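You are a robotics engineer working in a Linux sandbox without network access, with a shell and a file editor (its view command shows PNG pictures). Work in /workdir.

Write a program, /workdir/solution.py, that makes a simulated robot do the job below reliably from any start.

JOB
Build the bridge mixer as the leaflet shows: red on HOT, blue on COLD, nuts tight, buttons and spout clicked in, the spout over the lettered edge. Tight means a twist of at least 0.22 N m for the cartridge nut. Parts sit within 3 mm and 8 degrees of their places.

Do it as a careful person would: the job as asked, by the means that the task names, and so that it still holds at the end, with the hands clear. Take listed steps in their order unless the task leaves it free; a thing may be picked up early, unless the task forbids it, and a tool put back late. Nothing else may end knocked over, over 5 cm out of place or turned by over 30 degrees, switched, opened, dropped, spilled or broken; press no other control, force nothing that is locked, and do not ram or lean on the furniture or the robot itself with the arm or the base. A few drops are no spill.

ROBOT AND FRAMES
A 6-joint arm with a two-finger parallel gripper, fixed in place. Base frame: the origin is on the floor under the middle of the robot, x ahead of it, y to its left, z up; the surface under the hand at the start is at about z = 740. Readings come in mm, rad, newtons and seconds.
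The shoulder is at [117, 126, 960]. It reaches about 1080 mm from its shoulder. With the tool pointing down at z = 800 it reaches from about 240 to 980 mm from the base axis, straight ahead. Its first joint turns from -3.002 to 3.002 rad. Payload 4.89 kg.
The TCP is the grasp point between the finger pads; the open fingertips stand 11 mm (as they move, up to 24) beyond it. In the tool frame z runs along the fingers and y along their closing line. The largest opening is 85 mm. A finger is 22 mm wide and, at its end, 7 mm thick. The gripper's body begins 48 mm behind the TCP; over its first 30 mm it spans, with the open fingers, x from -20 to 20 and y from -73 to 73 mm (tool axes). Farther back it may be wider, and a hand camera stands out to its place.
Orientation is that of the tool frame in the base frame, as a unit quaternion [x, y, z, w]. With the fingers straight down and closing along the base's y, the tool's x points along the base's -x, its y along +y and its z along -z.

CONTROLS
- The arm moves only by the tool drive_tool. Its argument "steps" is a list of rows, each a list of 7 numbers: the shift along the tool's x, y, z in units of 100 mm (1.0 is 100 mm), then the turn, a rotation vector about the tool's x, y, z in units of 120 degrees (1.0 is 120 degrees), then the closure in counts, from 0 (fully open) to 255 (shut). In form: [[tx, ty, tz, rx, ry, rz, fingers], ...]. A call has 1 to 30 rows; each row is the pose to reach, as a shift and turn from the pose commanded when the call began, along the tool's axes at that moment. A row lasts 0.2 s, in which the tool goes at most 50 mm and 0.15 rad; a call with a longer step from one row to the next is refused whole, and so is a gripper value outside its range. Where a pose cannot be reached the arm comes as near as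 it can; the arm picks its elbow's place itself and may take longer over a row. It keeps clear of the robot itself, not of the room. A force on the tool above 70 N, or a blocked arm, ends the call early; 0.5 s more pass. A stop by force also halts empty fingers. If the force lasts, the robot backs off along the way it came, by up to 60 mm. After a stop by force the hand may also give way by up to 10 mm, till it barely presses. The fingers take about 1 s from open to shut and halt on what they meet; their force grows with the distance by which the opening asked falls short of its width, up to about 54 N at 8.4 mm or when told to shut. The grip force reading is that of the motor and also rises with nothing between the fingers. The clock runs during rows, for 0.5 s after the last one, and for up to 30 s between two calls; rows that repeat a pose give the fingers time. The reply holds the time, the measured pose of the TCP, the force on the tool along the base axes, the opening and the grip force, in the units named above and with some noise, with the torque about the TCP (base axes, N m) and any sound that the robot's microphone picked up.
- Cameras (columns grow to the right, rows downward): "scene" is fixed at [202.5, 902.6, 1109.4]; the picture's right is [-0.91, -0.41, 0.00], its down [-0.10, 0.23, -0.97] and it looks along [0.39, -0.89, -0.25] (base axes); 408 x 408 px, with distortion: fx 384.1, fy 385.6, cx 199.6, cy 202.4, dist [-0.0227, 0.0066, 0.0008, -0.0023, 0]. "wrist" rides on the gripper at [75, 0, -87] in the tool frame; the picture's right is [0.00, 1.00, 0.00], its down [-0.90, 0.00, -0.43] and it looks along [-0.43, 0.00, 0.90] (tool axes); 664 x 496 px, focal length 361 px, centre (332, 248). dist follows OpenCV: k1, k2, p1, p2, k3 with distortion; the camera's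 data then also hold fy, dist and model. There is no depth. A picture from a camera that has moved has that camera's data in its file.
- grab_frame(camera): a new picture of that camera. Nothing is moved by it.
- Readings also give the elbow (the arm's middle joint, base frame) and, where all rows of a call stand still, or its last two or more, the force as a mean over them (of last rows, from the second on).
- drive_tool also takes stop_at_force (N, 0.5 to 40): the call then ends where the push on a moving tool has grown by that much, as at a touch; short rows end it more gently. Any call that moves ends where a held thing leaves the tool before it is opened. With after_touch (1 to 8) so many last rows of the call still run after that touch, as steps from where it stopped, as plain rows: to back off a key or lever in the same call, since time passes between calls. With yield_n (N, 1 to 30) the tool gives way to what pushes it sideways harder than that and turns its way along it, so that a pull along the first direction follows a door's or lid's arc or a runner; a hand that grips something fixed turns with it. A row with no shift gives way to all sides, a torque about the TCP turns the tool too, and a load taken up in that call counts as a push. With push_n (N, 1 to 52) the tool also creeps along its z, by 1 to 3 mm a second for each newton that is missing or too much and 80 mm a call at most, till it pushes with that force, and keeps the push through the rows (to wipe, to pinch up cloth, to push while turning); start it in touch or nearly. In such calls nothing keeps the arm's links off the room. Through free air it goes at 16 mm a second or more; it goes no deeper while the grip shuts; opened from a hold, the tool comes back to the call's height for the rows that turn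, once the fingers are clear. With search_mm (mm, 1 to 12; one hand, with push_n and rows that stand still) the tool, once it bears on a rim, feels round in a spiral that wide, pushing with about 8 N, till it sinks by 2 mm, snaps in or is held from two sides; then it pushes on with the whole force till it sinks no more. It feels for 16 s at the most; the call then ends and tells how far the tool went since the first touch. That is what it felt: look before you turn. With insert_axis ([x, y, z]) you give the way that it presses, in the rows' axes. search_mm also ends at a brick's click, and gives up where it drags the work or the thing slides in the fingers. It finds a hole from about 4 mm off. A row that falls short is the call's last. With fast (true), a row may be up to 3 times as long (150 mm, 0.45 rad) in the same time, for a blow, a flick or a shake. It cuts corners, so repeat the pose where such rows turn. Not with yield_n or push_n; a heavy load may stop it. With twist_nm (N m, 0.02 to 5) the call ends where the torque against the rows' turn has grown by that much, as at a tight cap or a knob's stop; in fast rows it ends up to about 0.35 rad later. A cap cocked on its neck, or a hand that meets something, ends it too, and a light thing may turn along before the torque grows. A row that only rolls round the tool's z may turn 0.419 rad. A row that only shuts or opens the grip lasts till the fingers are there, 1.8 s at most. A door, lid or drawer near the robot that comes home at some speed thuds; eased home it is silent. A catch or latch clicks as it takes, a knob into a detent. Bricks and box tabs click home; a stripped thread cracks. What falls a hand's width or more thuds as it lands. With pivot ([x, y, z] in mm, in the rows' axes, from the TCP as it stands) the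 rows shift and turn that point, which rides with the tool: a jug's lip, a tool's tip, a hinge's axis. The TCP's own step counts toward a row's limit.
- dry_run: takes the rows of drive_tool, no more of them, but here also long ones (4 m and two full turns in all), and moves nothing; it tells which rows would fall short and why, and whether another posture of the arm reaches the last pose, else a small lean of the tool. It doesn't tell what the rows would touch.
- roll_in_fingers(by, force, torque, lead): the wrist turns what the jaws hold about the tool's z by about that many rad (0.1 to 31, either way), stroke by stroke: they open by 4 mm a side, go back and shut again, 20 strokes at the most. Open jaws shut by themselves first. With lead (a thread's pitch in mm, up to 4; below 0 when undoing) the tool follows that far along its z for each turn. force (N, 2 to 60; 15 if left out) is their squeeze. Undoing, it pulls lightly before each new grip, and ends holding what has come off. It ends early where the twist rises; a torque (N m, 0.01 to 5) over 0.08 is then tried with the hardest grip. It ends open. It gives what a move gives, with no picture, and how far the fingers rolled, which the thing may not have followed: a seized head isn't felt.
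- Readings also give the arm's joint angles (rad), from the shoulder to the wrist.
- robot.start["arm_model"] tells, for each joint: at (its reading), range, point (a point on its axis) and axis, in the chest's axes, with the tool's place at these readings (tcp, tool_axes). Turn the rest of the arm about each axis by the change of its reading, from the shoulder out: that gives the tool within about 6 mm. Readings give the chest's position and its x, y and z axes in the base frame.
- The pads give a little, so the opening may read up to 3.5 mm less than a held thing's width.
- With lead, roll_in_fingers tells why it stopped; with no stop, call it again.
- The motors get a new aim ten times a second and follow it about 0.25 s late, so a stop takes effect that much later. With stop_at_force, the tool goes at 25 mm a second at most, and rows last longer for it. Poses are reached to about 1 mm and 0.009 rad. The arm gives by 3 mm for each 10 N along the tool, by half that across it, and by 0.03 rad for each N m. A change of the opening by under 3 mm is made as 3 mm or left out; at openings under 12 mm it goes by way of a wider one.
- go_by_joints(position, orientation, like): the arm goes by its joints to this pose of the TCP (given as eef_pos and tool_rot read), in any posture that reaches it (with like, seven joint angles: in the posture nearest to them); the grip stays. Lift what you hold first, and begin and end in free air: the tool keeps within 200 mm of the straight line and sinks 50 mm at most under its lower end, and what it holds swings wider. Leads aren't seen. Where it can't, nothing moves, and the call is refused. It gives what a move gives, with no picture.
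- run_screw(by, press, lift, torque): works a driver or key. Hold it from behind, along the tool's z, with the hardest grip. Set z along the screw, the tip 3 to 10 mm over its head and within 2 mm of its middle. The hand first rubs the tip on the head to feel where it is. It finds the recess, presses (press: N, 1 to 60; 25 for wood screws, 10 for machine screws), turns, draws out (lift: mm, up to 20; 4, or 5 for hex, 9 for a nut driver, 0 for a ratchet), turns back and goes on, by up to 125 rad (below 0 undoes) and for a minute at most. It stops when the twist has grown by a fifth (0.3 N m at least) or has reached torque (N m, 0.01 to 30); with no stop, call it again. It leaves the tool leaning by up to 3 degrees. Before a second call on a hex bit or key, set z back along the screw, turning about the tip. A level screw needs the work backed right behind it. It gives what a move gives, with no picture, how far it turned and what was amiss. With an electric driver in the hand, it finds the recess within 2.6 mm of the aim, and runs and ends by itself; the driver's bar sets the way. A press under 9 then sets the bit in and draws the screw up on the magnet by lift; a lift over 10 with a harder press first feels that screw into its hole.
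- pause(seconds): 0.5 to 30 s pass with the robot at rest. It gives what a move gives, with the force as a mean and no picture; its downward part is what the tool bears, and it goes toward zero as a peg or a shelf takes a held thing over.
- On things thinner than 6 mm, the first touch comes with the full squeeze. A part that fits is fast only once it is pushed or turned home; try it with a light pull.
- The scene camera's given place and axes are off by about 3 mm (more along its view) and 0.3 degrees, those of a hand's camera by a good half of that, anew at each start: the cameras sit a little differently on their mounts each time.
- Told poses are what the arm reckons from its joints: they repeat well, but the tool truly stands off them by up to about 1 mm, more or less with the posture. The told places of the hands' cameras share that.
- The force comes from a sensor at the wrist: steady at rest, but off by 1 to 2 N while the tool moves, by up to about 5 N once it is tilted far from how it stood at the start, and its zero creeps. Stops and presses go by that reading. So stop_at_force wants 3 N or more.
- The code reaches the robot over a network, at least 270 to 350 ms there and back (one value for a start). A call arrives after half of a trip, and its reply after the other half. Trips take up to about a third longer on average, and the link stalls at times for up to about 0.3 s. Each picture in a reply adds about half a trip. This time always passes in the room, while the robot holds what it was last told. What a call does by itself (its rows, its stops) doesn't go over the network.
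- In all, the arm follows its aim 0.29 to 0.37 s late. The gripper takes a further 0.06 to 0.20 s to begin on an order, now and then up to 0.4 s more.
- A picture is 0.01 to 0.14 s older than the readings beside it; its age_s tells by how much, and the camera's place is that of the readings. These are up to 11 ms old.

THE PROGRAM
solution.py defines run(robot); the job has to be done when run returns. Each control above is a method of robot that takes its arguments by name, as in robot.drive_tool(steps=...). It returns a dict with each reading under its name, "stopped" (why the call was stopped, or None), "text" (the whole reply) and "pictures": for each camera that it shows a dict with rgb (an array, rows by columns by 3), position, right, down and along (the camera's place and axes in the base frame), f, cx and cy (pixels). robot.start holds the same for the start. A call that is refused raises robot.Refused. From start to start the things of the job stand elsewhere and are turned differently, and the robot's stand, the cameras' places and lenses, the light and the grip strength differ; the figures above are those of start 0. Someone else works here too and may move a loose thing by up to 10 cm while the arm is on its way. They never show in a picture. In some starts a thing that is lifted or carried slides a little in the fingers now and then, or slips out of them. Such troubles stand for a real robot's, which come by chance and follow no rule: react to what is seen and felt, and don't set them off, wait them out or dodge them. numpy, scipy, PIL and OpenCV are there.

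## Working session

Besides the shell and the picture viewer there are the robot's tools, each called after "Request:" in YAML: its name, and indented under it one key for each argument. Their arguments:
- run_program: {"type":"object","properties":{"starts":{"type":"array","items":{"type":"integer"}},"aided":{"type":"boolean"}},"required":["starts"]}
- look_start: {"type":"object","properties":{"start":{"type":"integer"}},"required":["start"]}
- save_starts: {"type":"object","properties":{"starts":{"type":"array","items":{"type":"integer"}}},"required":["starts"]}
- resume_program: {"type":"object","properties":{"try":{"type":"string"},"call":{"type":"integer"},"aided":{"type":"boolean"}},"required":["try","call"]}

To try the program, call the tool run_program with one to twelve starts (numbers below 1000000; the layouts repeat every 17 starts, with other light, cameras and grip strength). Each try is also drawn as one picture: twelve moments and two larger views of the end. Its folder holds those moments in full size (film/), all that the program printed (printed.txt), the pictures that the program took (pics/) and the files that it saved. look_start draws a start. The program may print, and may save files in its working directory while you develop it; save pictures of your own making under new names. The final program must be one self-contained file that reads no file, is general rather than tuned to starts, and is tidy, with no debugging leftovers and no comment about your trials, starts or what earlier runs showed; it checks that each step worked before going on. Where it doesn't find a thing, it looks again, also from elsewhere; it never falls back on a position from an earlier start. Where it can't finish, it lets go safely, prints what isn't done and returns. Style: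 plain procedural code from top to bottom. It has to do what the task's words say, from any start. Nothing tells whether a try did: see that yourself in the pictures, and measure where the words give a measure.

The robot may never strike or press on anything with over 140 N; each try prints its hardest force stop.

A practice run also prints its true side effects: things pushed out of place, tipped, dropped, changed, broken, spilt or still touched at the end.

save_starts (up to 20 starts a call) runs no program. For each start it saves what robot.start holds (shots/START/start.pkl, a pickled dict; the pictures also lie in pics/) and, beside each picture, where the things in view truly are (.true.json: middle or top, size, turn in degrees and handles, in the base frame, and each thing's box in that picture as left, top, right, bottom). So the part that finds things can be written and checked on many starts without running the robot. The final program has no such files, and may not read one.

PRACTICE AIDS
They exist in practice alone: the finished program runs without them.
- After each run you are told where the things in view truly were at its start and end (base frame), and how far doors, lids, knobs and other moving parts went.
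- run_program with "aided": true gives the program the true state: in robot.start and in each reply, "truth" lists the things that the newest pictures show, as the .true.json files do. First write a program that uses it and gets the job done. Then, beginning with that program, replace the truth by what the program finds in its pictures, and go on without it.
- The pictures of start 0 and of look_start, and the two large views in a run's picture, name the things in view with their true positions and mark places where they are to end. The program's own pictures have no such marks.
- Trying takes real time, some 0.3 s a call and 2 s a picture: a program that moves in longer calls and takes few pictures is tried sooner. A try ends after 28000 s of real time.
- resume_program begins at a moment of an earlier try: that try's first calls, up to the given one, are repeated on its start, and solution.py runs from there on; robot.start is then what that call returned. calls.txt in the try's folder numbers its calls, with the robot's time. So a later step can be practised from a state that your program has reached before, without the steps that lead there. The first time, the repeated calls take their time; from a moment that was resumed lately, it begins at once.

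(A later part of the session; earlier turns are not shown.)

```bash
cd /workdir && cat dev/p3_arm.py dev/p4_plan.py
```

```text
# ---------------------------------------------------------------- the arm

DOWN = np.diag([-1.0, 1.0, -1.0])
CAMERA = pose((75, 0, -87), turn(Y, -0.4437) @ turn(Z, np.pi / 2))
UPPER_ARM, FOREARM, SIDE_STEP, WRIST_STEP, HAND_LENGTH = 425.0, 392.2, 134.0, 100.0, 242.0
ROLL_LIMIT, OPEN, SHUT, FULL_WIDTH = 2.95, 0, 255, 85.3

arm = SimpleNamespace()


def start_arm(robot):
    arm.robot, arm.grip, arm.mount_error, arm.clicked = robot, OPEN, pose(), False
    arm.shoulder = np.array(robot.start["chest position"], float) + robot.start["arm_model"]["point"][0]
    take_reading(robot.start)
    arm.aim = arm.tool


def take_reading(reply):
    arm.reply = reply
    arm.tool = pose(reply["eef_pos"], Rotation.from_quat(reply["tool_rot"]).as_matrix())
    arm.width, arm.roll = reply["grip_width"], reply["joint angles"][-1]
    arm.force = np.array(reply["contact_force"], float)
    arm.clicked |= any(sound in str(reply.get("heard")) for sound in ("snap", "click"))


def posture(tool):
    """Reach to spare, first and last joint angle, and the places of the wrist's joints and the elbow."""
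    wrist = tool[:3, 3] - HAND_LENGTH * tool[:3, 2] - arm.shoulder
    radius = max(np.hypot(wrist[0], wrist[1]), SIDE_STEP + 1)
    heading = np.arctan2(wrist[1], wrist[0]) - np.arcsin(SIDE_STEP / radius)
    ahead, left = turn(Z, heading)[:, :2].T
    link = np.cross(tool[:3, 2], left)
    inner = wrist - WRIST_STEP * unit(link)
    end = inner - SIDE_STEP * left
    length = np.linalg.norm(end)
    rise = np.arctan2(end[2], end @ ahead) + np.arccos(
        np.clip((UPPER_ARM ** 2 + length ** 2 - FOREARM ** 2) / (2 * UPPER_ARM * length), -1, 1))
    elbow = UPPER_ARM * (np.cos(rise) * ahead + np.sin(rise) * Z)
    spare = min(UPPER_ARM + FOREARM - 6 - length, length - 230, radius - 270, 500 * (np.linalg.norm(link) - 0.4))
    roll = np.arctan2(left @ tool[:3, 0], left @ tool[:3, 1])
    return SimpleNamespace(spare=spare, heading=heading, roll=roll,
                           joints=arm.shoulder + np.array([wrist, inner, end, elbow]))


def within_reach(tool, margin=0):
    stance = posture(tool)
    return stance.spare > margin and abs(stance.roll) < ROLL_LIMIT


def drawn_in(tool):
    """The pose, drawn toward the shoulder as far as is needed to reach it."""
    inward = unit((arm.shoulder - tool[:3, 3]) * [1, 1, 0])
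    far = np.linalg.norm((tool[:3, 3] - arm.shoulder)[:2]) > 600
    for distance in range(0, 200, 10):
        moved = shifted(tool, inward * distance * (1 if far else -1))
        if posture(moved).spare > 2:
            return moved
    return tool


def lean_and_yaw(rotation):
    lean = swing(-Z, rotation[:, 2])
    return rotvec(lean), rotvec(lean.T @ rotation @ DOWN)[2]


def between(start, end, step=45.0, angle=0.135):
    """Poses along the straight way, turning the way round that the last joint allows."""
    (lean0, yaw0), (lean1, yaw1) = lean_and_yaw(start[:3, :3]), lean_and_yaw(end[:3, :3])
    first, last = posture(start), posture(end)
    by_joints = last.heading - first.heading - last.roll + first.roll
    yaw = yaw1 - yaw0 + 2 * np.pi * np.round((by_joints - yaw1 + yaw0) / (2 * np.pi))
    shift = end[:3, 3] - start[:3, 3]
    count = int(np.ceil(max(np.linalg.norm(shift) / step, (abs(yaw) + np.linalg.norm(lean1 - lean0)) / angle, 1e-3)))
    return [pose(start[:3, 3] + s * shift, turn(lean0 + s * (lean1 - lean0), 1) @ turn(Z, yaw0 + s * yaw) @ DOWN)
            for s in np.arange(1, count + 1) / count]


def drive(poses, **options):
    """Send poses as rows, and keep track of the pose that is commanded. Returns why it stopped, or None."""
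    for first in range(0, len(poses), 30):
        batch = poses[first:first + 30]
        steps = [np.linalg.inv(arm.aim) @ p for p in batch]
        rows = [[*map(float, s[:3, 3] / 100), *map(float, rotvec(s[:3, :3]) / np.radians(120)), arm.grip] for s in steps]
        take_reading(arm.robot.drive_tool(steps=rows, **options))
        note_reply(options)
        along = arm.tool[:3, 2]
        eased = shifted(arm.tool, -0.15 * (arm.force + along * (along @ arm.force)) * (np.linalg.norm(arm.force) > 5))
        shift, twist = apart(eased, batch[-1])
        arm.aim = eased if arm.reply["stopped"] or "push_n" in options or shift > 2.5 or twist > 0.02 else batch[-1]
        if arm.reply["stopped"]:
            return arm.reply["stopped"]
    return None


def go(*stops, brisk=False, **options):
    """Move through these poses in straight lines. Returns why it stopped, or None."""
    poses = []
    for start, end in zip((arm.aim, *stops), stops):
        leg = between(start, end, 70, 0.3) if brisk else between(start, end)
        if brisk:
            leg[-1:] = between([start, *leg][-2], end, 35, 0.15)
        poses += leg + [end] * (len(leg) > 1)
    return drive(poses, **options, **({"fast": True} if brisk else {}))


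def closure(width):
    return int(np.clip(round(3 * (FULL_WIDTH - width)), OPEN, SHUT))


def set_grip(counts):
    arm.grip = counts
    drive([arm.aim])


def look():
    """Take a picture with the hand at rest in free air, which also tells just where the hand has settled."""
    reply = arm.robot.grab_frame(camera="wrist")
    picture = reply["pictures"]["wrist"]
    arm.aim = arm.tool = told_camera(picture) @ np.linalg.inv(CAMERA)
    for item in scene.held:
        item.where = arm.tool @ item.in_hand
    note_picture(picture, reply)
    return make_view(picture, arm.tool, arm.width, arm.mount_error)


def backed(tool, distance):
    return shifted(tool, -distance * tool[:3, 2])


def viewpoint(target, distance, pixel, rotation):
    """The tool pose from which the target shows this far off the picture's middle, in focal lengths."""
    ray = rotation @ CAMERA[:3, :3] @ unit(np.array([*pixel, 1.0]))
    return pose(target - distance * ray - rotation @ CAMERA[:3, 3], rotation)


# ---------------------------------------------------------------- keeping clear

CAMERA_BOXES = np.array([((35, -20, -126), (104, 20, -76)), ((-60, -24, -120), (-30, 24, -76))], float)
CORNERS = grid((0, 1), (0, 1), (0, 1))
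PLENTY = 20.0


def surface(item):
    return apply(item.where, np.vstack([item.model.skin[:, :3], item.model.edges[:, :3]]))


def surroundings(skip=None):
    """Points on everything that the hand could meet, apart from the part in it."""
    rim = np.array(block((*BOARD_HALF, 1), (0, 0, 0))["edges"])[:, :3]
    things = [item for item in scene.fixed + scene.fitted + scene.loose if item is not skip]
    return cKDTree(np.vstack([apply(scene.base, rim[rim[:, 2] > 0.5] + (BOARD_X, 0, -1)), *map(surface, things)]))


def solid_hand(width, back=0):
    """The hand's boxes, drawn out backward to cover the way that it comes in."""
    boxes = np.vstack([hand_boxes(width), CAMERA_BOXES])
    boxes[:, 0, 2] -= back
    return boxes


def hand_corners(tool, boxes):
    return apply(tool, (boxes[:, :1] + CORNERS * (boxes[:, 1:] - boxes[:, :1])).reshape(-1, 3))


def distance_to(points, tool, boxes):
    """The least distance from these points to the hand's boxes, up to PLENTY."""
    local = (tool[:3, :3].T @ points.T - tool[:3, :3].T @ tool[:3, 3:]).astype(np.float32)
    lows, highs = boxes[:, 0, :, None].astype(np.float32), boxes[:, 1, :, None].astype(np.float32)
    local = local.compress(((local > lows.min(0) - PLENTY) & (local < highs.max(0) + PLENTY)).all(0), 1)
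    outside = np.maximum(np.maximum(lows - local, local - highs), 0)
    return np.sqrt((outside * outside).sum(1).min(initial=PLENTY ** 2))


def floor_gap(tool, boxes):
    corners = hand_corners(tool, boxes)
    return (corners[:, 2] - floor_height(corners)).min() + 0.5


def wall_gap(points):
    """How far these points keep inside the table's back and ends, where walls may stand."""
    x, y = ((points[:, :2] - scene.base[:2, 3]) @ scene.base[:2, :2]).T
    return min(TABLE_X + TABLE_HALF[0] - x.max(), TABLE_HALF[1] - abs(y).max())


def room(tool, boxes, obstacles):
    """The least gap that the hand and the arm leave to the floor, the walls and the obstacles, up to PLENTY."""
    least = floor_gap(tool, boxes)
    if least <= 0:
        return least
    joints = np.vstack([apply(tool, (0, 0, -185)), posture(tool).joints])
    links = np.vstack([np.linspace(a, b, 5) for a, b in zip(joints, joints[1:])])
    least = min(least, obstacles.query(links, distance_upper_bound=90)[0].min() - 64, links[:, 2].min() - scene.base[2, 3] - 70)
    return min(least, wall_gap(links) - 64, wall_gap(hand_corners(tool, boxes)), distance_to(obstacles.data, tool, boxes))


def part_room(item, where, obstacles):
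    return min(obstacles.query(apply(where, item.model.hull), distance_upper_bound=60)[0].min(), 60)


def lowest(tool):
    """Height of the lowest point of the hand and of what it holds."""
    points = [hand_corners(tool, solid_hand(arm.width))] + [apply(tool @ item.in_hand, item.model.hull) for item in scene.held]
    return np.vstack(points)[:, 2].min()


def route_to(goal):
    """Stops on a clear way up, across and down to the goal; None if there is no such way."""
    obstacles, boxes, start = surroundings(), solid_hand(arm.width), arm.aim
    home = pose(apply(scene.base, (-140, 0, 0)), DOWN)

    def raised(tool, height):
        return drawn_in(shifted(tool, Z * max(0, height - lowest(tool))))

    def clear(first, last, margin, carried):
        return all(posture(tool).spare > -3 and room(tool, boxes, obstacles) > margin
                   and all(part_room(item, tool @ item.in_hand, obstacles) > margin for item in carried)
                   for tool in between(first, last, 20, 0.2))
    for height in scene.base[2, 3] + np.array([88, 115, 145, 180, 230, 290]):
        for detour in ([], [home]):
            stops = [raised(tool, height) for tool in (start, *detour, goal)]
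            if (all(clear(a, b, 10, scene.held) for a, b in zip(stops, stops[1:]))
                    and clear(start, stops[0], 0.5, []) and clear(stops[-1], goal, 1, scene.held)):
                return stops + [goal]
    return None


# ---------------------------------------------------------------- choosing a grasp

SQUARE, TWO_WAYS = np.arange(4) * np.pi / 2, np.array([0, np.pi])


def hold(width, tips, end, flats=None, frame=pose(), pitch=135):
    """A stretch of a part that can be pinched.

    It has a width, heights for the fingertips, a height at which it ends, the turns of its flats if it is not round,
    and the most slant of the hand to it in degrees.
    """
    return SimpleNamespace(width=width, tips=tips, end=end, flats=flats, frame=frame, pitch=pitch)


def disc_holds(radius, height, tips, dome=0.0):
    """The holds of a squat round part: round its side from above and from below, and by its two faces."""
    faces = pose((-radius, 0, height / 2), swing(Z, X))
    return (hold(2 * radius, tips, height - dome), hold(2 * radius, tips, height, frame=pose(height * Z, turn(X, np.pi))),
            *(hold(height, (3,), 2 * radius, TWO_WAYS + np.pi / 2, pose(rotation=turn(Z, way)) @ faces) for way in SQUARE))


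def outline_holds(item):
    """Holds across a part's outline just as it lies, for when none of its own holds is free."""
    for heading in (turn(Z, way) for way in span(0, np.pi, np.pi / 18)):
        points = apply(item.where, item.model.hull) @ heading
        low, high = points.min(0), points.max(0)
        frame = np.linalg.inv(item.where) @ pose(heading @ [*(low + high)[:2] / 2, low[2]], heading)
        if high[1] - low[1] < 66:
            yield hold(high[1] - low[1], (2, 5), high[2] - low[2], TWO_WAYS, frame, pitch=65)


def part(*holds, top, seat, release=None, turns=24, pitch=16, push=6, slack=2.5):
    """How a kind of part is handled. The first hold serves to fit it, the others only to move it.

    top, seat, release: heights over the board of what it goes onto, of its foot in the end, and when it is let go.
    turns: in how many turns about its axis it fits. pitch: the most slant of the hand to that axis, in degrees.
    push, slack: the force at which lowering it stops, and how far short of its release that may happen.
    """
    return SimpleNamespace(holds=holds, top=top, seat=seat, release=release or seat, turns=turns, pitch=pitch, push=push,
                           slack=slack)


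STEM_TOP = 118.0
CARTRIDGE = part(hold(8, (49,), 63.6, SQUARE), hold(14.6, (31,), 45.5), top=NECK, seat=48, turns=4, push=20)
BUTTON = part(*disc_holds(10.5, 13, (2.5,), dome=2.4), top=STEM_TOP, seat=112.5, push=12)
PARTS = {
    "red cartridge": CARTRIDGE,
    "blue cartridge": CARTRIDGE,
    "nut": part(*disc_holds(17, 16.2, (3, 6)), top=STEM_TOP, seat=63, release=67.5),
    "shroud": part(hold(42, (6, 3, 11), 22), top=STEM_TOP, seat=58),
    "handle": part(hold(36, (3, 5.5), 9.5, SQUARE + np.pi / 4, pitch=16), hold(58, (3, 5.5), 9.5, SQUARE),
                   *(hold(12, (14,), 29, frame=pose(9 * Z, swing(Z, way))) for way in (X, Y, -X, -Y)),
                   top=STEM_TOP, seat=94, turns=4, pitch=8),
    "red button": BUTTON,
    "blue button": BUTTON,
    "limiter": part(*disc_holds(9, 16.6, (8.5, 2.5)), top=NECK, seat=31.5, release=67.5),
    "ring": part(*disc_holds(17.8, 16, (4, 7)), top=NECK, seat=58),
    "lift rod": part(hold(13.8, (68,), 81), hold(6, (38, 20), 62), top=GUIDE_TOP, seat=PLATE, pitch=76, slack=7),
    "spout": part(hold(17.7, (54, 42, 66, 30), 95), hold(20.8, (59,), 76.5, frame=pose(-2 * BEND * X)),
                  *(hold(19.5, (-11,), 11, frame=on_bend(a) @ pose(-0.9 * X)) for a in np.radians([40, 75, 110, 135, 160])),
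                  top=NECK, seat=NECK - COLLAR, turns=1, pitch=76, push=20, slack=6),
}
TALL, REVERSIBLE = ("lift rod", "spout"), ("handle", "limiter", "ring")
BACK_OFF, HOVER, SPARE_OPENINGS = 45.0, 20.0, (16, 10, 6)
HEADINGS = [turn(Z, k * np.pi / 6) for k in range(12)]


def grasps(item, plan):
    """Ways to pinch a part, the cheapest first: each has a tool pose in the part's frame, a width and a cost."""
    kind, direct, found = PARTS[item.name], plan == "fit", []
    for number, stretch in enumerate(outline_holds(item) if plan == "shift" else kind.holds[:1] if direct else kind.holds):
        up = (item.where @ stretch.frame)[2, :3]
        level = np.arctan2(up[1], up[0]) if up[2] < 0.995 else -np.arctan2(item.where[1, 0], item.where[0, 0])
        ways = level + np.arange(24) * np.pi / 12 if stretch.flats is None else stretch.flats
        for way, pitch in grid(ways, np.radians(np.arange(-135, 136, 7.5))):
            if abs(pitch) > np.radians(kind.pitch if direct else stretch.pitch) or abs(up @ (-np.sin(way), np.cos(way), 0)) > 0.65:
                continue
            about = turn(Z, way)
            rotation = about @ turn(Y, pitch) @ DOWN
            lean = np.arccos(np.clip(-up @ rotation[:, 2], -1, 1))
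            for (rank, low), past in product(enumerate(stretch.tips), (11, 8.5, 6.5, 4, 2.5)):
                across, height = past - 11 * abs(np.cos(pitch)), low + 11 * abs(np.sin(pitch))
                if lean < 1.15 and max(low, height - across * min(abs(np.tan(pitch)), 10)) < stretch.end - 3.5:
                    tip = about @ (-np.copysign(across, pitch), 0, height)
                    cost = ((5 if direct else 2) * abs(pitch) + 2 * lean + 3 * abs(up @ rotation[:, 1])
                            + 0.7 * rank + (11 - past) / 2 + min(number, 2) * (plan != "shift"))
                    tool = stretch.frame @ pose(tip - finger_reach(stretch.width) * rotation[:, 2], rotation)
                    found.append(SimpleNamespace(tool=tool, width=stretch.width, cost=cost))
    return sorted(found, key=lambda grasp: grasp.cost)


def pick_cost(item, grasp, skin, obstacles, margin):
    """How awkward a grasp is to take, and the opening to come in with; None if it cannot be taken."""
    tool = item.where @ grasp.tool
    if not all(within_reach(near, 2) for near in (tool, shifted(tool, 35 * Z), backed(tool, BACK_OFF))):
        return None
    shut = room(tool, solid_hand(grasp.width), obstacles)
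    if shut < margin or distance_to(skin, tool, solid_hand(grasp.width + 3.6)) <= 0:
        return None
    pads_lie_flat = distance_to(skin, tool, solid_hand(grasp.width + 0.8)) > 0
    failures = sum(shift < 12 and twist < 0.3 for shift, twist in (apart(tool, other) for other in scene.missed))
    if failures > 1:
        return None
    awkward = abs(posture(tool).roll) / 6 + (0 if pads_lie_flat else 3) + 3 * failures
    for spare in SPARE_OPENINGS:
        boxes = solid_hand(grasp.width + spare, BACK_OFF)
        gap_left = min(room(tool, boxes, obstacles), 2 * distance_to(skin, tool, boxes))
        if gap_left > margin:
            return awkward + 8 / gap_left + 3 / shut + (16 - spare) / 5, grasp.width + spare
    return None


def placing(grasp, goals, obstacles, margin, limit=np.inf):
    """The best of the sorted (cost, pose) goals at which the hand can let the part go: (cost, pose), or None."""
    best = None
    for cost, goal in goals:
        if cost + 0.5 > limit:
            break
        tool = goal @ grasp.tool
        cost += abs(posture(tool).roll) / 6
        if cost + 0.5 > limit or not all(within_reach(near, 8) for near in (tool, shifted(tool, 80 * Z), backed(tool, BACK_OFF))):
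            continue
        gap_left = room(tool, solid_hand(grasp.width + 1), obstacles)
        if gap_left > margin:
            gap_left = min(room(tool, solid_hand(grasp.width + 10, BACK_OFF), obstacles),
                           room(shifted(tool, 25 * Z), solid_hand(grasp.width), obstacles))
        if gap_left > margin and cost + 8 / gap_left < limit:
            best, limit = (cost + 8 / gap_left, goal), cost + 8 / gap_left - 0.3
    return best


def seats(item, socket):
    """The poses in which a part may be let go at its socket, as goals."""
    kind = PARTS[item.name]
    return [(0, socket @ pose(kind.release * Z, turn(Z, 2 * np.pi * k / kind.turns))) for k in range(kind.turns)]


def free_spots(item, obstacles):
    """A few level, roomy spots within easy reach."""
    spots = apply(scene.base, grid(np.arange(-260, 160, 20), np.arange(-320, 321, 20), (0,)))
    spots[:, 2] = floor_height(spots)
    ring = np.array(circle(item.model.radius + 12, 0))[:, :3]
    spots = spots[(floor_height(spots[:, None] + ring) == spots[:, 2:]).all(1) & (spots[:, 2] <= scene.base[2, 3])]
    gaps = obstacles.query(spots + 25 * Z)[0] - item.model.radius
    reach = np.linalg.norm((spots - arm.shoulder)[:, :2], axis=1)
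    way = np.linalg.norm(spots - middle(item), axis=1)
    costs = 130 / gaps.clip(1, 80) + abs(reach - 550) / 150 + way / 400 + 5 * (way < 60) * (tilt(item.where) > 1)
    chosen = []
    for spot in spots[np.argsort(costs)]:
        if len(chosen) < 3 and all(np.linalg.norm(spot - other) > 120 for other in chosen):
            chosen.append(spot)
    return chosen


def parking_poses(item, grasp, spots, lying=True):
    """Poses in which to set a part down so that it is easier to take, as goals: upright, or else lying within reach."""
    way, model = np.arctan2(-grasp.tool[0, 1], grasp.tool[1, 1]), item.model
    attitudes = [] if item.name in TALL else [(0, turn(Z, -way))]
    if item.name in REVERSIBLE and tilt(item.where) > 1:
        attitudes += [(0, turn(X, np.pi) @ turn(Z, -way))]
    if lying:
        attitudes += [(8 if 1 < tilt(item.where) < 2 else 30, item.where[:3, :3])]
    if lying and tilt(item.where) > 2:
        attitudes += [(4, turn(Y, np.pi / 2) @ turn(Z, spin)) for spin in (-way, np.pi - way)]
    goals = []
    for cost, attitude in attitudes:
        rest = pose([*-attitude[:2] @ model.middle, -(model.hull @ attitude[2]).min()], attitude)
        sunk = max(1.5 - hand_corners(rest @ grasp.tool, solid_hand(grasp.width + 1))[:, 2].min(), 0)
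        for (rank, spot), heading in product(enumerate(spots), HEADINGS if sunk < (9 if cost else 1) else []):
            goal = pose(spot + sunk * Z, heading) @ rest
            outward = goal[:2, 2] @ unit((spot - arm.shoulder)[:2])
            goals.append((cost + 0.5 * rank + sunk + (3 * abs(outward + 0.4) if cost else 0), goal))
    return sorted(goals, key=lambda goal: goal[0])


def choose_grasp(item, socket):
    """The best grasp, with its opening and goal: one that serves to fit the part or else to set it down better."""
    obstacles, skin, sockets = surroundings(item), surface(item), seats(item, socket)
    spots = free_spots(item, obstacles)
    plans = [*product((1.8, 0.3), ("fit",) if item.name in TALL else ("fit", "stand")), *product((1.8, 0.3), ("lay", "shift"))]
    for margin, plan in plans:
        best, least = None, np.inf
        for grasp in grasps(item, plan):
            if grasp.cost + 1.5 > least or floor_gap(item.where @ grasp.tool, solid_hand(grasp.width)) < margin:
                continue
            goals = sockets if plan == "fit" else parking_poses(item, grasp, spots, plan != "stand")
            taking = goals and grasp.cost + goals[0][0] + 1.5 < least and pick_cost(item, grasp, skin, obstacles, margin)
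            leaving = taking and placing(grasp, goals, obstacles, 1.2, least - grasp.cost - taking[0])
            if leaving:
                best, least = grasp, grasp.cost + taking[0] + leaving[0]
                best.opening, best.goal, best.plan = taking[1], leaving[1], plan
        if best:
            return best
    return None
```

```bash
cd /workdir && cat dev/p5_look.py
```

```text
# ---------------------------------------------------------------- looking around

BOARD_TOP = 752.0


def require(condition, trouble):
    if not condition:
        raise RuntimeError(trouble)


def travel(goal):
    stops = route_to(goal)
    require(stops, "there is no clear way")
    stopped = go(*stops, brisk=not scene.held)
    require(not stopped, stopped)


def stand(target, distance, pixel, yaw=0):
    """A clear pose within reach from which the target shows at this pixel; None if there is none."""
    obstacles, boxes = surroundings(), solid_hand(arm.width)
    heading = np.arctan2(*(target - arm.shoulder)[1::-1])
    for farther, turned, lean in product((1, 1.15, 1.35, 1.6), (yaw, yaw - 0.6, yaw + 0.6), (0, 12, 24, 36, -15)):
        rotation = turn(Z, heading) @ turn(Y, -np.radians(lean)) @ turn(Z, turned) @ DOWN
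        tool = viewpoint(target, distance * farther, pixel, rotation)
        if within_reach(tool, 3) and room(tool, boxes, obstacles) > 18:
            return tool
    return None


def views_of(shots):
    """Pictures for those of the (target, distance, pixel, yaw) shots that can be taken. A hand that is hemmed in backs out first."""
    if not route_to(arm.aim):
        go(drawn_in(backed(arm.aim, 40)), stop_at_force=8)
    views = []
    for shot in shots:
        tool = stand(*shot)
        if tool is not None and route_to(tool):
            travel(tool)
            views.append(look())
    require(views, "there is no place to look from")
    return views


def blobs(view, colour):
    _, _, sizes, centres = cv2.connectedComponentsWithStats(((view.colours == colour) & view.free).astype(np.uint8))
    return centres[1:][sizes[1:, 4] >= 12]


def spot_base(view, height, leeway=0.01):
    """The mixer's base on a board at about this height, found by its red and blue dots; None if it does not show."""
    model, fits = scene.shapes["base"], [(FAIR_FIT, None)]
    for hot, cold in product(*(on_plane(view, blobs(view, colour), height + PLATE) for colour in (RED, BLUE))):
        if abs(np.linalg.norm(hot - cold) - 2 * SPACING) < 12:
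            rotation = turn(Z, np.arctan2(*(cold - hot)[:2] * [1, -1]))
            guess = pose((hot + cold) / 2 - rotation @ (DOT_X, 0, PLATE), rotation)
            where = refine(model, guess, [view], slack=(8, 8, leeway, *LEVEL, 0.1))
            fits.append((match(model, where, [view])[0], where))
    return max(fits, key=lambda fit: fit[0])[1]


def calibrate(views):
    """Fit the base's pose and the error of the camera's mount together, to views from several sides."""
    prior, gone = np.diag(np.array([10, 10, 10, *LEVEL, 0.1, 2, 2, 2, 0.005, 0.005, 0.005]) ** -2.0), np.zeros(12)
    for reach in (12, 10, 8, 6, 4, 3, 2, 2):
        equations = []
        for view in views:
            points, slopes, offsets, weights = edge_equations(scene.shapes["base"], scene.base, view, reach)
            axes, eye = view.camera[:3, :3], view.camera[:3, 3]
            rows = np.c_[slopes, np.cross(points - scene.base[:3, 3], slopes), -slopes @ axes, np.cross(eye - points, slopes) @ axes]
            equations.append((rows, offsets, weights))
        step = solve(*map(np.concatenate, zip(*equations)), prior, -gone, reach)
        scene.base, gone = nudged(scene.base, step[:6], scene.base[:3, 3]), gone + step
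        correction = pose(step[6:9], turn(step[9:], 1))
        arm.mount_error = arm.mount_error @ correction
        for view in views:
            view.camera = view.camera @ correction


def fit_leaflet(views, shifts, reaches):
    """Move the leaflet's stand to where it fits the views best, trying it at these shifts."""
    stand_ = scene.fixed[-1]
    fits = [refine(stand_.model, stand_.where @ pose(shift), views, reaches, (9, 9, 0.01, *LEVEL, 0.1)) for shift in shifts]
    stand_.where = max(fits, key=lambda where: match(stand_.model, where, views)[0])


def find_mixer():
    """Find the base and what stands fixed round it, and calibrate the camera on it."""
    for spot in ((700, 50), (650, -200), (650, 300), (500, 50), (700, 50)):
        go(viewpoint(np.array([*spot, BOARD_TOP + 18]), 470, (0, -0.25), DOWN), brisk=True)
        scene.base = spot_base(look(), BOARD_TOP, 8)
        if scene.base is not None:
            break
    require(scene.base is not None, "the mixer's base is not to be seen")
    views = []
    for yaw, lean, distance in ((2.1, 0, 250), (1, 25, 270), (0, 0, 300), (0, -15, 240), (-1, 25, 270), (-2.1, 0, 250), (0, 0, 420)):
        rotation = turn(Z, yaw) @ turn(Y, -np.radians(lean)) @ DOWN
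        stopped = go(drawn_in(viewpoint(apply(scene.base, 60 * Z), distance, (0, -0.2), rotation)), brisk=True)
        require(not stopped, stopped)
        views.append(look())
    calibrate(views)
    require(match(scene.shapes["base"], scene.base, views)[0] > FAIR_FIT, "the mixer's base cannot be measured")
    scene.fixed = [thing("base", scene.base)] + [thing("holder", scene.base @ where, model) for model, where in holders()]
    scene.fixed.append(thing("leaflet", scene.base @ pose((240, 0, TABLE))))
    fit_leaflet(views, grid((-10, 10), np.arange(-72, 73, 12), (0,)), (14, 10, 6, 4, 2))
    note("base", scene.base[:3, 3], "mount", arm.mount_error[:3, 3], "leaflet", scene.fixed[-1].where[:3, 3])


def follow_mixer():
    """Look whether the board has been pushed; if so, all that stands on it has gone along."""
    model = scene.shapes["base"]
    views = views_of([(apply(scene.base, (-30, 0, 40)), 330, (0, -0.25), 0)])
    fits = [refine(model, where, views, (14, 10, 6, 4, 2, 2), (9, 9, 0.01, *LEVEL, 0.1))
            for where in (scene.base, spot_base(views[0], scene.base[2, 3])) if where is not None]
    base = max(fits, key=lambda where: match(model, where, views)[0])
    note("follow", match(model, base, views)[0], match(model, scene.base, views)[0], base[:3, 3] - scene.base[:3, 3], len(fits))
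    if match(model, base, views)[0] > max(FAIR_FIT, 1.5 * match(model, scene.base, views)[0]):
        for item in scene.fixed[:-1] + scene.fitted + scene.loose:
            if floor_height(middle(item)) >= scene.base[2, 3]:
                item.where = base @ np.linalg.inv(scene.base) @ item.where
        scene.base = base


def survey(round_):
    """Look over the whole table for the parts that are not accounted for; later rounds look wider and from elsewhere."""
    xs, ys = ((-150, 40, 220), np.arange(-420, 441, 215)) if round_ == 0 else ((-250, -95, 60, 220), np.arange(-560, 561, 224))
    spots = [apply(scene.base, (x, y, 0)) for row, x in enumerate(xs) for y in ys[::(-1) ** row]]
    views = views_of([(spot, 330, (0, -0.22), 0.8 * np.sin(2 * round_)) for spot in spots])
    fit_leaflet(views[-2 * len(ys):], grid((-8, -3, 3), np.arange(-12, 13, 3), (0,)), (4, 3, 2))
    area = apply(scene.base, (TABLE_X, 0, 0)), (300, 540) if round_ == 0 else TABLE_HALF
    take_stock(views, *area)
    if not any(map(missing, PARTS)):
        scene.clutter += [spot for _, spot, _ in suspects(views, *area)]
    note_stock()


def search_round(spot):
    """Look for the parts that are not accounted for, near a spot."""
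    spot = np.array([*spot[:2], floor_height(spot)])
    shots = [(spot + shift, 300, (0, -0.25), 0) for shift in grid((-45, 45), (-70, 70), (0,))[[0, 1, 3, 2]]]
    take_stock(views_of(shots), spot, (160, 170))
    note_stock()


def settled(item, where, views):
    """The better of a fit and of its like that rests squarely on the floor or in its holder: its quality and its pose."""
    model, thin = item.model, item.name == "lift rod"
    fit = quality(model, where, views), where
    angle = min((0, np.radians(86.7) if thin else np.pi), key=lambda rest: abs(rest - tilt(where)))
    if abs(angle - tilt(where)) > 0.22 or apply(where, model.hull)[:, 2].min() > floor_height(where[:3, 3]) + 5:
        return fit
    rotation = swing(where[:3, 2], np.cos(angle) * Z + np.sin(angle) * unit(where[:3, 2] * [1, 1, 0])) @ where[:3, :3]
    place = at_rest(model, rotation, apply(where, model.middle)[None])[0]
    holder = min(scene.fixed, key=lambda other: np.linalg.norm((other.where[:3, 3] - place)[:2]))
    if thin and angle:
        rotations = [turn(Z, yaw) @ rotation for yaw in span(-0.15, 0.15, 0.015)]
        rough = scan(model, rotations, lambda turned: at_rest(model, turned, place[:2] + grid(*[span(-5, 5, 0.6)] * 2)), views, 2)[0]
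        along = unit(rough[:3, 2] * [1, 1, 0])
        rested = max((shifted(rough, a * along + b * np.cross(Z, along)) for a, b in grid(range(-8, 9), (-0.6, 0, 0.6))),
                     key=lambda guess: quality(model, guess, views))
    elif thin and np.linalg.norm((holder.where[:3, 3] - place)[:2]) < 12:
        rested = pose(refine(holder.model, holder.where, views, (3, 2, 2), (1, 1, 0.01, *LEVEL, 1e-3))[:3, 3], rotation)
    else:
        starts = [pose(place - rotation @ model.middle + end * (where[:3, 2] - rotation[:, 2]) * [1, 1, 0], rotation)
                  for end in (0, model.middle[2], -model.middle[2])]
        rested = max((refine(model, start, views, (3, 2, 2), (3, 3, 0.1, *LEVEL, 0.2)) for start in starts),
                     key=lambda guess: quality(model, guess, views))
    on_level_floor = item.name != "spout" and np.ptp(floor_height(apply(where, model.hull))) == 0
    rest_fit, enough = quality(model, rested, views), 0.5 if thin else 0.78 if on_level_floor else 0.92
    return (max(rest_fit, fit[0]), rested) if rest_fit > enough * fit[0] else fit


def squared(item, views):
    """A cartridge's pose, turned about its axis so that the square of its stem fits."""
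    fits = [refine(item.model, item.where @ pose(rotation=turn(Z, spin)), views, (2, 2), (0.05, 0.05, 0.05, *LEVEL, 0.1), item.where[:3, :3])
            for spin in span(0, np.pi / 2, 0.13)]
    return max(fits, key=lambda where: match(item.model, where, views)[0])


def close_views(item):
    return views_of([(middle(item), 165 + 1.5 * item.model.radius, pixel, 0) for pixel in ((-0.33, -0.35), (0.33, -0.1))])


def inspect(item):
    """Measure a loose part from near. Returns the views, or None if it is not there."""
    views = close_views(item)
    kept = polish(item.model, refine(item.model, item.where, views, (9, 7, 5, 4, 3, 2)), views, 8)
    fresh = hunt(item.name, apply(item.where, item.model.mark), views)
    fit, where = settled(item, max(kept, fresh, key=lambda entry: entry[0])[1], views)
    note_fit("inspect", item, where, kept[0], fresh[0], fit)
    if fit < fair_fit(item.name):
        return None
    item.where = where
    if "cartridge" in item.name:
        item.where = squared(item, views)
    if item.name in REVERSIBLE and tilt(where) > np.pi / 2:
        item.where = nudged(where, np.r_[0, 0, 0, np.pi * where[:3, 0]], middle(item))
    return views


def forget(item):
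    for group in (scene.loose, scene.held, scene.fitted):
        group[:] = [other for other in group if other is not item]


def give_up_spot(item):
    """A part is not where it seemed to be: distrust that spot, and look round it."""
    forget(item)
    scene.clutter.append(middle(item))
    search_round(middle(item))


def locate(name, socket, round_):
    """The loose part of this kind that is nearest to the socket, freshly measured, and the views of it."""
    if not any(item.name == name for item in scene.loose):
        survey(round_)
    for _ in range(3):
        choice = [item for item in scene.loose if item.name == name]
        if not choice:
            break
        item = min(choice, key=lambda other: np.linalg.norm(middle(other) - socket[:3, 3]))
        views = inspect(item)
        if views:
            return item, views
        give_up_spot(item)
    raise RuntimeError("it is not to be seen")
```

```bash
cd /workdir && cat dev/p6_work.py
```

```text
# ---------------------------------------------------------------- carrying parts

def still_held(item):
    return arm.width > item.grip_width - 3.5


def approach(item, socket, views):
    """Bring the open hand before a part and measure it once more, choosing anew if that matters. Returns the grasp."""
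    for _ in range(3):
        grasp = choose_grasp(item, socket)
        require(grasp, "it cannot be grasped where it is")
        note_grasp(item, grasp)
        arm.grip = closure(grasp.opening)
        travel(backed(item.where @ grasp.tool, BACK_OFF))
        views = views + [look()]
        where = settled(item, refine(item.model, item.where, views, (4, 3, 2, 2)), views)[1]
        note_fit("near", item, where, quality(item.model, where, views[-1:]), quality(item.model, where, views[:-1]))
        require(quality(item.model, where, views[-1:]) > 0.4 * quality(item.model, where, views[:-1]), "it has been moved")
        shift, twist = apart(item.where @ grasp.tool, where @ grasp.tool)
        item.where = where
        if shift < 2 and twist < 0.08:
            break
    return grasp


def pick(item, grasp):
    """Close the fingers on a part."""
    tool = item.where @ grasp.tool
    go(backed(tool, BACK_OFF - 8), tool, stop_at_force=6)
    short = apply(np.linalg.inv(arm.tool), tool[:3, 3])
    note("in", short, arm.reply["stopped"])
    if np.linalg.norm(short) < 3:
        set_grip(SHUT)
    note("width", arm.width, grasp.width)
    narrowest = 5 if grasp.plan == "shift" else grasp.width - 3.5
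    if not narrowest < arm.width < grasp.width + (1.4 if grasp.plan == "fit" and "cartridge" in item.name else 3.5):
        empty = arm.width < 3
        scene.missed.append(tool)
        set_grip(closure(grasp.opening))
        go(backed(tool, BACK_OFF))
        if empty:
            give_up_spot(item)
        raise RuntimeError("the grasp missed")
    forget(item)
    item.in_hand, item.grip_width, item.taken_at = pose(short * [1, 0, 1]) @ np.linalg.inv(grasp.tool), arm.width, tool
    scene.held.append(item)


def lift(item):
    """Lift the held part off its place. One that leans in its holder is set upright first, lest it wedge and take the board along."""
    if item.name in TALL and tilt(item.where) < 0.15:
        go(nudged(arm.aim, np.r_[0, 0, 0, rotvec(swing(item.where[:3, 2], Z))], apply(item.where, 12 * Z)))
    start = arm.aim
    stopped = go(shifted(start, 35 * Z), stop_at_force=14)
    note("lifted", arm.force, arm.width, stopped)
    require(still_held(item), "it slipped out")
    if stopped and arm.force[2] < -6:
        go(start)
        let_go(item)
        scene.missed.append(item.taken_at)
    require(not stopped, "it did not come up")


def check_hold(item):
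    """Measure how the part sits in the fingers, where it may have slid. Returns the view."""
    view = look()
    require(still_held(item), "it slipped out")
    model, axes, centre = item.model, arm.tool[:3, :3], middle(item)
    firm = refine(model, item.where, [view], (3, 2, 2), (0.3, 0.1, 0.3, 0.003, 0.01, 0.01), axes)
    pivot, swivel = (arm.tool[:3, 3] + 15 * axes[:, 2], 0.94) if item.name in TALL else (centre, 0.4)
    rotations = [turn(axes[:, 1], angle) @ item.where[:3, :3] for angle in span(-swivel, swivel, 0.09)]
    slides, lever = grid(span(-6, 6, 1), (0,), span(-6, 12, 1)) @ axes.T, (centre - pivot) @ item.where[:3, :3]
    guesses = scan(model, rotations, lambda rotation: pivot + rotation @ lever + slides, [view], 0.8)
    guesses = guesses[:3] + [shifted(item.where, -drop * Z) for drop in (0, 2, 4, 6, 9, 12)]
    slid = [refine(model, where, [view], (4, 3, 2, 2), (1, 0.1, 1, 0.003, 0.05, 0.03), axes) for where in guesses]
    if item.name == "spout":
        guesses += [nudged(item.where, np.r_[0, 0, 0, axis * angle], arm.tool[:3, 3]) for axis in axes.T for angle in (-0.15, 0.15)]
        slid += [refine(model, where, [view], (24, 18, 12, 9, 7, 5, 4, 3, 2), (3, 1, 3, 0.1, 0.1, 0.1), axes) for where in guesses]

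    def merit(where):
        shift, twist = apart(where, firm)
        handicap = 0 if where is firm else 0.2 + min(0.06 * shift + twist, 0.7)
        return quality(model, where, [view]) / (1 + handicap * (0.2 if item.name == "spout" else 1))
    note_hold(item, view, firm, max(slid, key=merit), merit)
    item.where = max([firm] + slid, key=merit)
    item.in_hand = np.linalg.inv(arm.tool) @ item.where
    return view


def tool_for(item, goal):
    return goal @ np.linalg.inv(item.in_hand)


def present_grasp(item):
    return SimpleNamespace(tool=np.linalg.inv(item.in_hand), width=item.grip_width)


def let_go(item):
    """Open the fingers and draw them back along themselves."""
    where = arm.tool @ item.in_hand
    set_grip(closure(item.grip_width + 11))
    forget(item)
    item.where = where
    scene.loose.append(item)
    go(backed(arm.aim, BACK_OFF))


def set_down(item, goal):
    """Lower the held part until it touches down, and leave it there."""
    travel(tool_for(item, shifted(goal, 30 * Z)))
    tool = tool_for(item, goal)
    check_hold(item)
    if room(tool_for(item, goal), solid_hand(arm.width), surroundings()) > 0:
        tool = tool_for(item, goal)
    go(shifted(tool, 22 * Z), shifted(tool, -4 * Z), stop_at_force=4)
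    note("set down", (arm.tool @ item.in_hand)[:3, 3] - goal[:3, 3], arm.reply["stopped"])
    let_go(item)


def free_hand():
    """After a trouble, put down what is still held, or look for what was lost."""
    for item in list(scene.held):
        if still_held(item):
            go(shifted(arm.aim, np.clip(scene.base[2, 3] + STEM_TOP + 15 - lowest(arm.aim), 1, 80) * Z), stop_at_force=30)
        look()
        if still_held(item):
            grasp, obstacles = present_grasp(item), surroundings()
            found = placing(grasp, parking_poses(item, grasp, free_spots(item, obstacles)), obstacles, 1)
            set_down(item, found[1] if found else item.taken_at @ item.in_hand)
        else:
            forget(item)
            set_grip(closure(50))
            search_round(middle(item))


# ---------------------------------------------------------------- fitting parts

CLICK_FORCE, FIRST_PUSH, TIGHT = 50, 14, 0.34


def foot(item):
    """Height of the held part's foot over the board."""
    return (arm.tool @ item.in_hand)[2, 3] - scene.base[2, 3]


def straight_down():
    """The direction of gravity along the tool's axes."""
    return [*map(float, -arm.aim[2, :3])]


def line_up(item, goal):
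    """Bring the held part over its socket, and measure both there. Returns where the part is to go."""
    kind = PARTS[item.name]
    height = (kind.top + HOVER - kind.release) * Z
    travel(tool_for(item, shifted(goal, height)))
    for _ in range(3):
        view = check_hold(item)
        base = refine(scene.shapes["base"], scene.base, [view], (4, 3, 2, 2), (1, 1, 0.01, *LEVEL, 1e-3))
        note("base shift", base[:3, 3] - scene.base[:3, 3], match(scene.shapes["base"], base, [view])[0])
        require(match(scene.shapes["base"], base, [view])[0] > 0.25, "the mixer has been moved")
        measured = shifted(goal, base[:3, 3] - scene.base[:3, 3])
        hover = tool_for(item, shifted(measured, height))
        shift, twist = apart(arm.aim, hover)
        if shift < 3 and twist < 0.06:
            break
        require(placing(present_grasp(item), [(0, measured)], surroundings(), 0.1), "it slid too far in the fingers")
        require(not go(hover), "the hand was stopped over the mixer")
    return measured


def feel_for_opening(item, aim):
    """Search round this aim for the opening. A rod would pivot in the fingers if it were dragged, so it is tapped about."""
    if item.name != "lift rod":
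        drive([arm.aim] * 3, push_n=max(PARTS[item.name].push, 9), search_mm=3, insert_axis=straight_down())
        return
    closing = unit(aim[:3, 1] * [1, 1, 0])
    for across, along in ((2.8, 0), (-2.8, 0), (0, 2.5), (0, -2.5), (5, 0), (-5, 0), (3, 2.5), (-3, -2.5), (3, -2.5), (-3, 2.5)):
        over = shifted(aim, across * np.cross(closing, Z) + along * closing)
        if foot(item) > GUIDE_TOP - 6:
            go(shifted(arm.aim, (over[2, 3] - arm.aim[2, 3]) * Z), over)
            go(shifted(over, -14 * Z), stop_at_force=4)


def lower(item, goal):
    """Lower the held part into its socket, feeling for the opening if it bears on a rim."""
    kind = PARTS[item.name]
    above = tool_for(item, shifted(goal, (kind.top + 4 - kind.release) * Z))
    go(above, stop_at_force=6)
    note("above", (arm.tool[:3, 3] - above[:3, 3]))
    arm.aim = arm.tool
    go(above, stop_at_force=6)
    overtravel = 0 if kind.release - kind.seat > 10 else 2.5 + 0.3 * kind.push
    for _ in range(3):
        go(shifted(arm.aim, (tool_for(item, goal)[2, 3] - overtravel - arm.aim[2, 3]) * Z), stop_at_force=kind.push)
        note("lowered", foot(item) - kind.release, (arm.tool @ item.in_hand)[:2, 3] - goal[:2, 3], arm.force, arm.reply["stopped"])
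        if still_held(item) and foot(item) > kind.release + kind.slack:
            feel_for_opening(item, above)
            note("searched", foot(item) - kind.release, (arm.tool @ item.in_hand)[:2, 3] - goal[:2, 3])
        require(still_held(item), "it slipped out")
        require(item.name != "spout" or foot(item) > kind.release - 6, "it missed its socket")
        if foot(item) < kind.release + kind.slack:
            return
    raise RuntimeError("it does not go in")


def click_home(item, socket):
    """Press a part home with the fingertips, harder step by step, until it clicks.

    They bear shut on a button's top. For the spout they come from behind, astride the lift rod, and bear on its collar
    while they hold its pipe against turning.
    """
    if item.name == "spout":
        width, rotation = 25, socket[:3, :3] @ turn(Y, 0.52) @ DOWN
        touch = pose(apply(socket, (NECK + 6) * Z) + rotation @ (11, 0, -finger_reach(width)), rotation)
        set_grip(closure(width))
        travel(backed(touch, 30))
    else:
        width, rotation = 0, swing(arm.aim[:3, 2], -Z) @ arm.aim[:3, :3]
        touch = pose(apply(item.where, (0, 0, 13 + finger_reach(0))), rotation)
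        go(backed(touch, 30))
        set_grip(SHUT)
    if go(shifted(touch, 3 * Z), shifted(touch, -7 * Z), stop_at_force=5):
        set_grip(SHUT)
        for force in (25, CLICK_FORCE, CLICK_FORCE):
            if not arm.clicked:
                drive([arm.aim] * 8, push_n=force, insert_axis=straight_down())
                note("pressed", arm.tool[:3, 3] - touch[:3, 3], arm.force, arm.clicked)
    go(arm.tool)
    set_grip(closure(width))
    go(shifted(touch, 3 * Z))
    go(backed(touch, BACK_OFF))


def rolled(centre, roll):
    """The upright tool pose at this point in which the last joint stands at this angle."""
    return pose(centre, turn(Z, posture(pose(centre, DOWN)).roll - roll) @ DOWN)


def twist(angle, step, **options):
    """Roll the tool about its axis, in rows of this step."""
    turns = np.linspace(0, angle, max(1, int(np.ceil(abs(angle) / step))) + 1)[1:]
    return drive([arm.aim @ pose(rotation=turn(Z, a)) for a in turns], **options)


def tighten(nut):
    """Run a nut down its three turns with a light grip, then tighten it slowly. Returns whether it got tight."""
    width = PARTS["nut"].holds[0].width
    centre = np.array([*nut.where[:2, 3], scene.base[2, 3] + 69.5 + finger_reach(width)])
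    arm.grip = closure(width + 10)
    blocked = go(rolled(centre + 30 * Z, arm.roll), rolled(centre, arm.roll), stop_at_force=8)
    quick, tight = 3, False
    for _ in range(0 if blocked else 12):
        twist(-ROLL_LIMIT - arm.roll, 0.41)
        go(rolled(centre, -ROLL_LIMIT))
        set_grip(closure(width - 3) if quick else SHUT)
        if quick:
            quick = 0 if twist(2 * ROLL_LIMIT, 0.41, twist_nm=0.15, push_n=4) else quick - 1
        else:
            tight = "torque" in (twist(1.79, 0.06, twist_nm=TIGHT, push_n=4) or "")
        note("stroke", quick, arm.roll + ROLL_LIMIT, arm.reply["torque"][2], arm.tool[:3, 3] - centre, arm.reply["finger_force"], arm.reply["stopped"])
        set_grip(closure(width + 10))
        if tight:
            break
    go(rolled(centre + 55 * Z, arm.roll))
    return tight


def limiter_is_in(socket):
    """Whether green shows down in the bore from straight above, and none above the neck."""
    for view in views_of([(apply(socket, NECK * Z), 170, (0, -0.47), 0)]):
        def greenness(radius, height):
            points = apply(socket, np.array(circle(radius, height))[:, :3])
            red, green, blue = lookup(view.tone, project(view, points)[0]).T
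            return green - (red + blue) / 2
        inside, outside = greenness(6, PARTS["limiter"].seat + 17), greenness(16, SHOULDER)
        note("green", np.percentile(inside, [10, 50, 90]) * 100, np.percentile(outside, [10, 50, 90]) * 100)
        return np.percentile(inside, 70) > np.median(outside) + 0.1
    return False


def along_socket(item, socket, views):
    """The best fit of a part along its socket's axis, where the tall ones have some play: its quality and its pose."""
    kind, model = PARTS[item.name], item.model
    rotation = swing(item.where[:3, 2], Z) @ item.where[:3, :3]
    guesses = [pose(apply(socket, height * Z), rotation) for height in np.arange(kind.seat - 2, kind.top + 3, 2)]
    if item.name in TALL:
        plays = grid((0,), (0,), span(-0.2, 0.2, 0.015)) if item.name == "spout" else grid(*[span(-0.05, 0.05, 0.014)] * 2, (0,))
        guesses += [nudged(guesses[1], np.r_[0, 0, 0, play], apply(guesses[1], 15 * Z)) for play in plays]
    guesses = guesses[1:2] + sorted(guesses, key=lambda where: -quality(model, where, views))[:3]
    fits = [refine(model, where, views, (4, 3, 2, 2), (0.3, 0.3, 0.3, 0.01, 0.01, 0.1)) for where in guesses]
    return max(((quality(model, where, views), where) for where in fits), key=lambda fit: fit[0])


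def confirm(item, socket):
    """Whether a part is seen to sit in its place. One that does not show there at all counts as lost."""
    kind = PARTS[item.name]
    if item.name == "limiter":
        item.where = socket @ pose(kind.seat * Z)
        if limiter_is_in(socket):
            return True
        forget(item)
        return False
    views = [look()]
    for closer in (True, False):
        fit, where = along_socket(item, socket, views)
        local = np.linalg.inv(socket) @ where
        turned = np.arctan2(local[1, 0], local[0, 0]) * kind.turns
        askew = abs(np.arctan2(np.sin(turned), np.cos(turned))) / kind.turns if item.name in ("handle", "spout") else 0
        note_fit("sits", item, where, fit, local[:3, 3] - kind.seat * Z, np.degrees(tilt(local)), np.degrees(askew))
        if fit > 0.22 and np.linalg.norm(local[:3, 3] - kind.seat * Z) < 2.9 and max(tilt(local), askew) < 0.12:
            item.where = where
            return True
        if closer:
            views += close_views(item)
    item.where = where
    if fit <= 0.22:
        forget(item)
    return False


def fit_part(item, grasp, socket):
    """Put the held part in its place, and make it fast where it has to be."""
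    goal = line_up(item, grasp.goal)
    arm.clicked = False
    lower(item, goal)
    if item.name == "spout":
        go(shifted(arm.aim, -FIRST_PUSH * Z), stop_at_force=40)
        note("pushed", foot(item) - PARTS["spout"].seat, arm.force, arm.clicked, arm.reply["stopped"])
        go(arm.tool)
    let_go(item)
    fast = True
    if item.name == "nut":
        fast = tighten(item)
    elif (item.name == "spout" or "button" in item.name) and not arm.clicked:
        item.where = goal
        click_home(item, socket)
        fast = arm.clicked
    require(confirm(item, socket), "it does not sit in its place")
    require(fast, "it is not fast")
    forget(item)
    scene.fitted.append(item)


# ---------------------------------------------------------------- the job

HOT, COLD, MIDDLE, GUIDE = (0, SPACING, 0), (0, -SPACING, 0), (0, 0, 0), (GUIDE_X, 0, 0)
STEPS = (("red cartridge", HOT), ("blue cartridge", COLD), ("nut", HOT), ("nut", COLD), ("shroud", HOT), ("shroud", COLD),
         ("handle", HOT), ("handle", COLD), ("red button", HOT), ("blue button", COLD),
         ("limiter", MIDDLE), ("ring", MIDDLE), ("lift rod", GUIDE), ("spout", MIDDLE))


def do_step(name, place):
    """Find, fetch and fit one part, trying again after a trouble. Returns whether it is done."""
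    troubled = False
    for attempt in range(1, 12):
        try:
            if troubled:
                free_hand()
                follow_mixer()
            troubled, socket = False, scene.base @ pose(place)
            item, views = locate(name, socket, attempt)
            grasp = approach(item, socket, views)
            pick(item, grasp)
            lift(item)
            if grasp.plan == "fit":
                fit_part(item, grasp, socket)
                return True
            set_down(item, grasp.goal)
        except (RuntimeError, arm.robot.Refused) as trouble:
            print(f"{name}: {trouble}")
            troubled = True
            note("TROUBLE", trouble)
    return False


def stand_clear():
    """Put down whatever is still held, and lift the open hand away."""
    try:
        free_hand()
    except RuntimeError:
        for item in list(scene.held):
            go(shifted(arm.aim, (scene.base[2, 3] + TABLE - lowest(arm.aim)) * Z), stop_at_force=4)
            let_go(item)
    go(drawn_in(shifted(arm.aim, max(BOARD_TOP + 280 - arm.aim[2, 3], 1) * Z)))
    set_grip(OPEN)


def run(robot):
    start_arm(robot)
    vars(scene).update(shapes=build_shapes(), base=None, fixed=[], loose=[], fitted=[], held=[], clutter=[], missed=[])
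    left = list(STEPS)
    try:
        find_mixer()
        survey(0)
    except RuntimeError as trouble:
        print(f"looking round: {trouble}")
    while scene.fixed and left and do_step(*left[0]):
        note("===== done", left[0][0])
        left.pop(0)
    stand_clear()
    print("Not done: " + ", ".join(name for name, _ in left) if left else "The mixer is built.")
    note_end()
```

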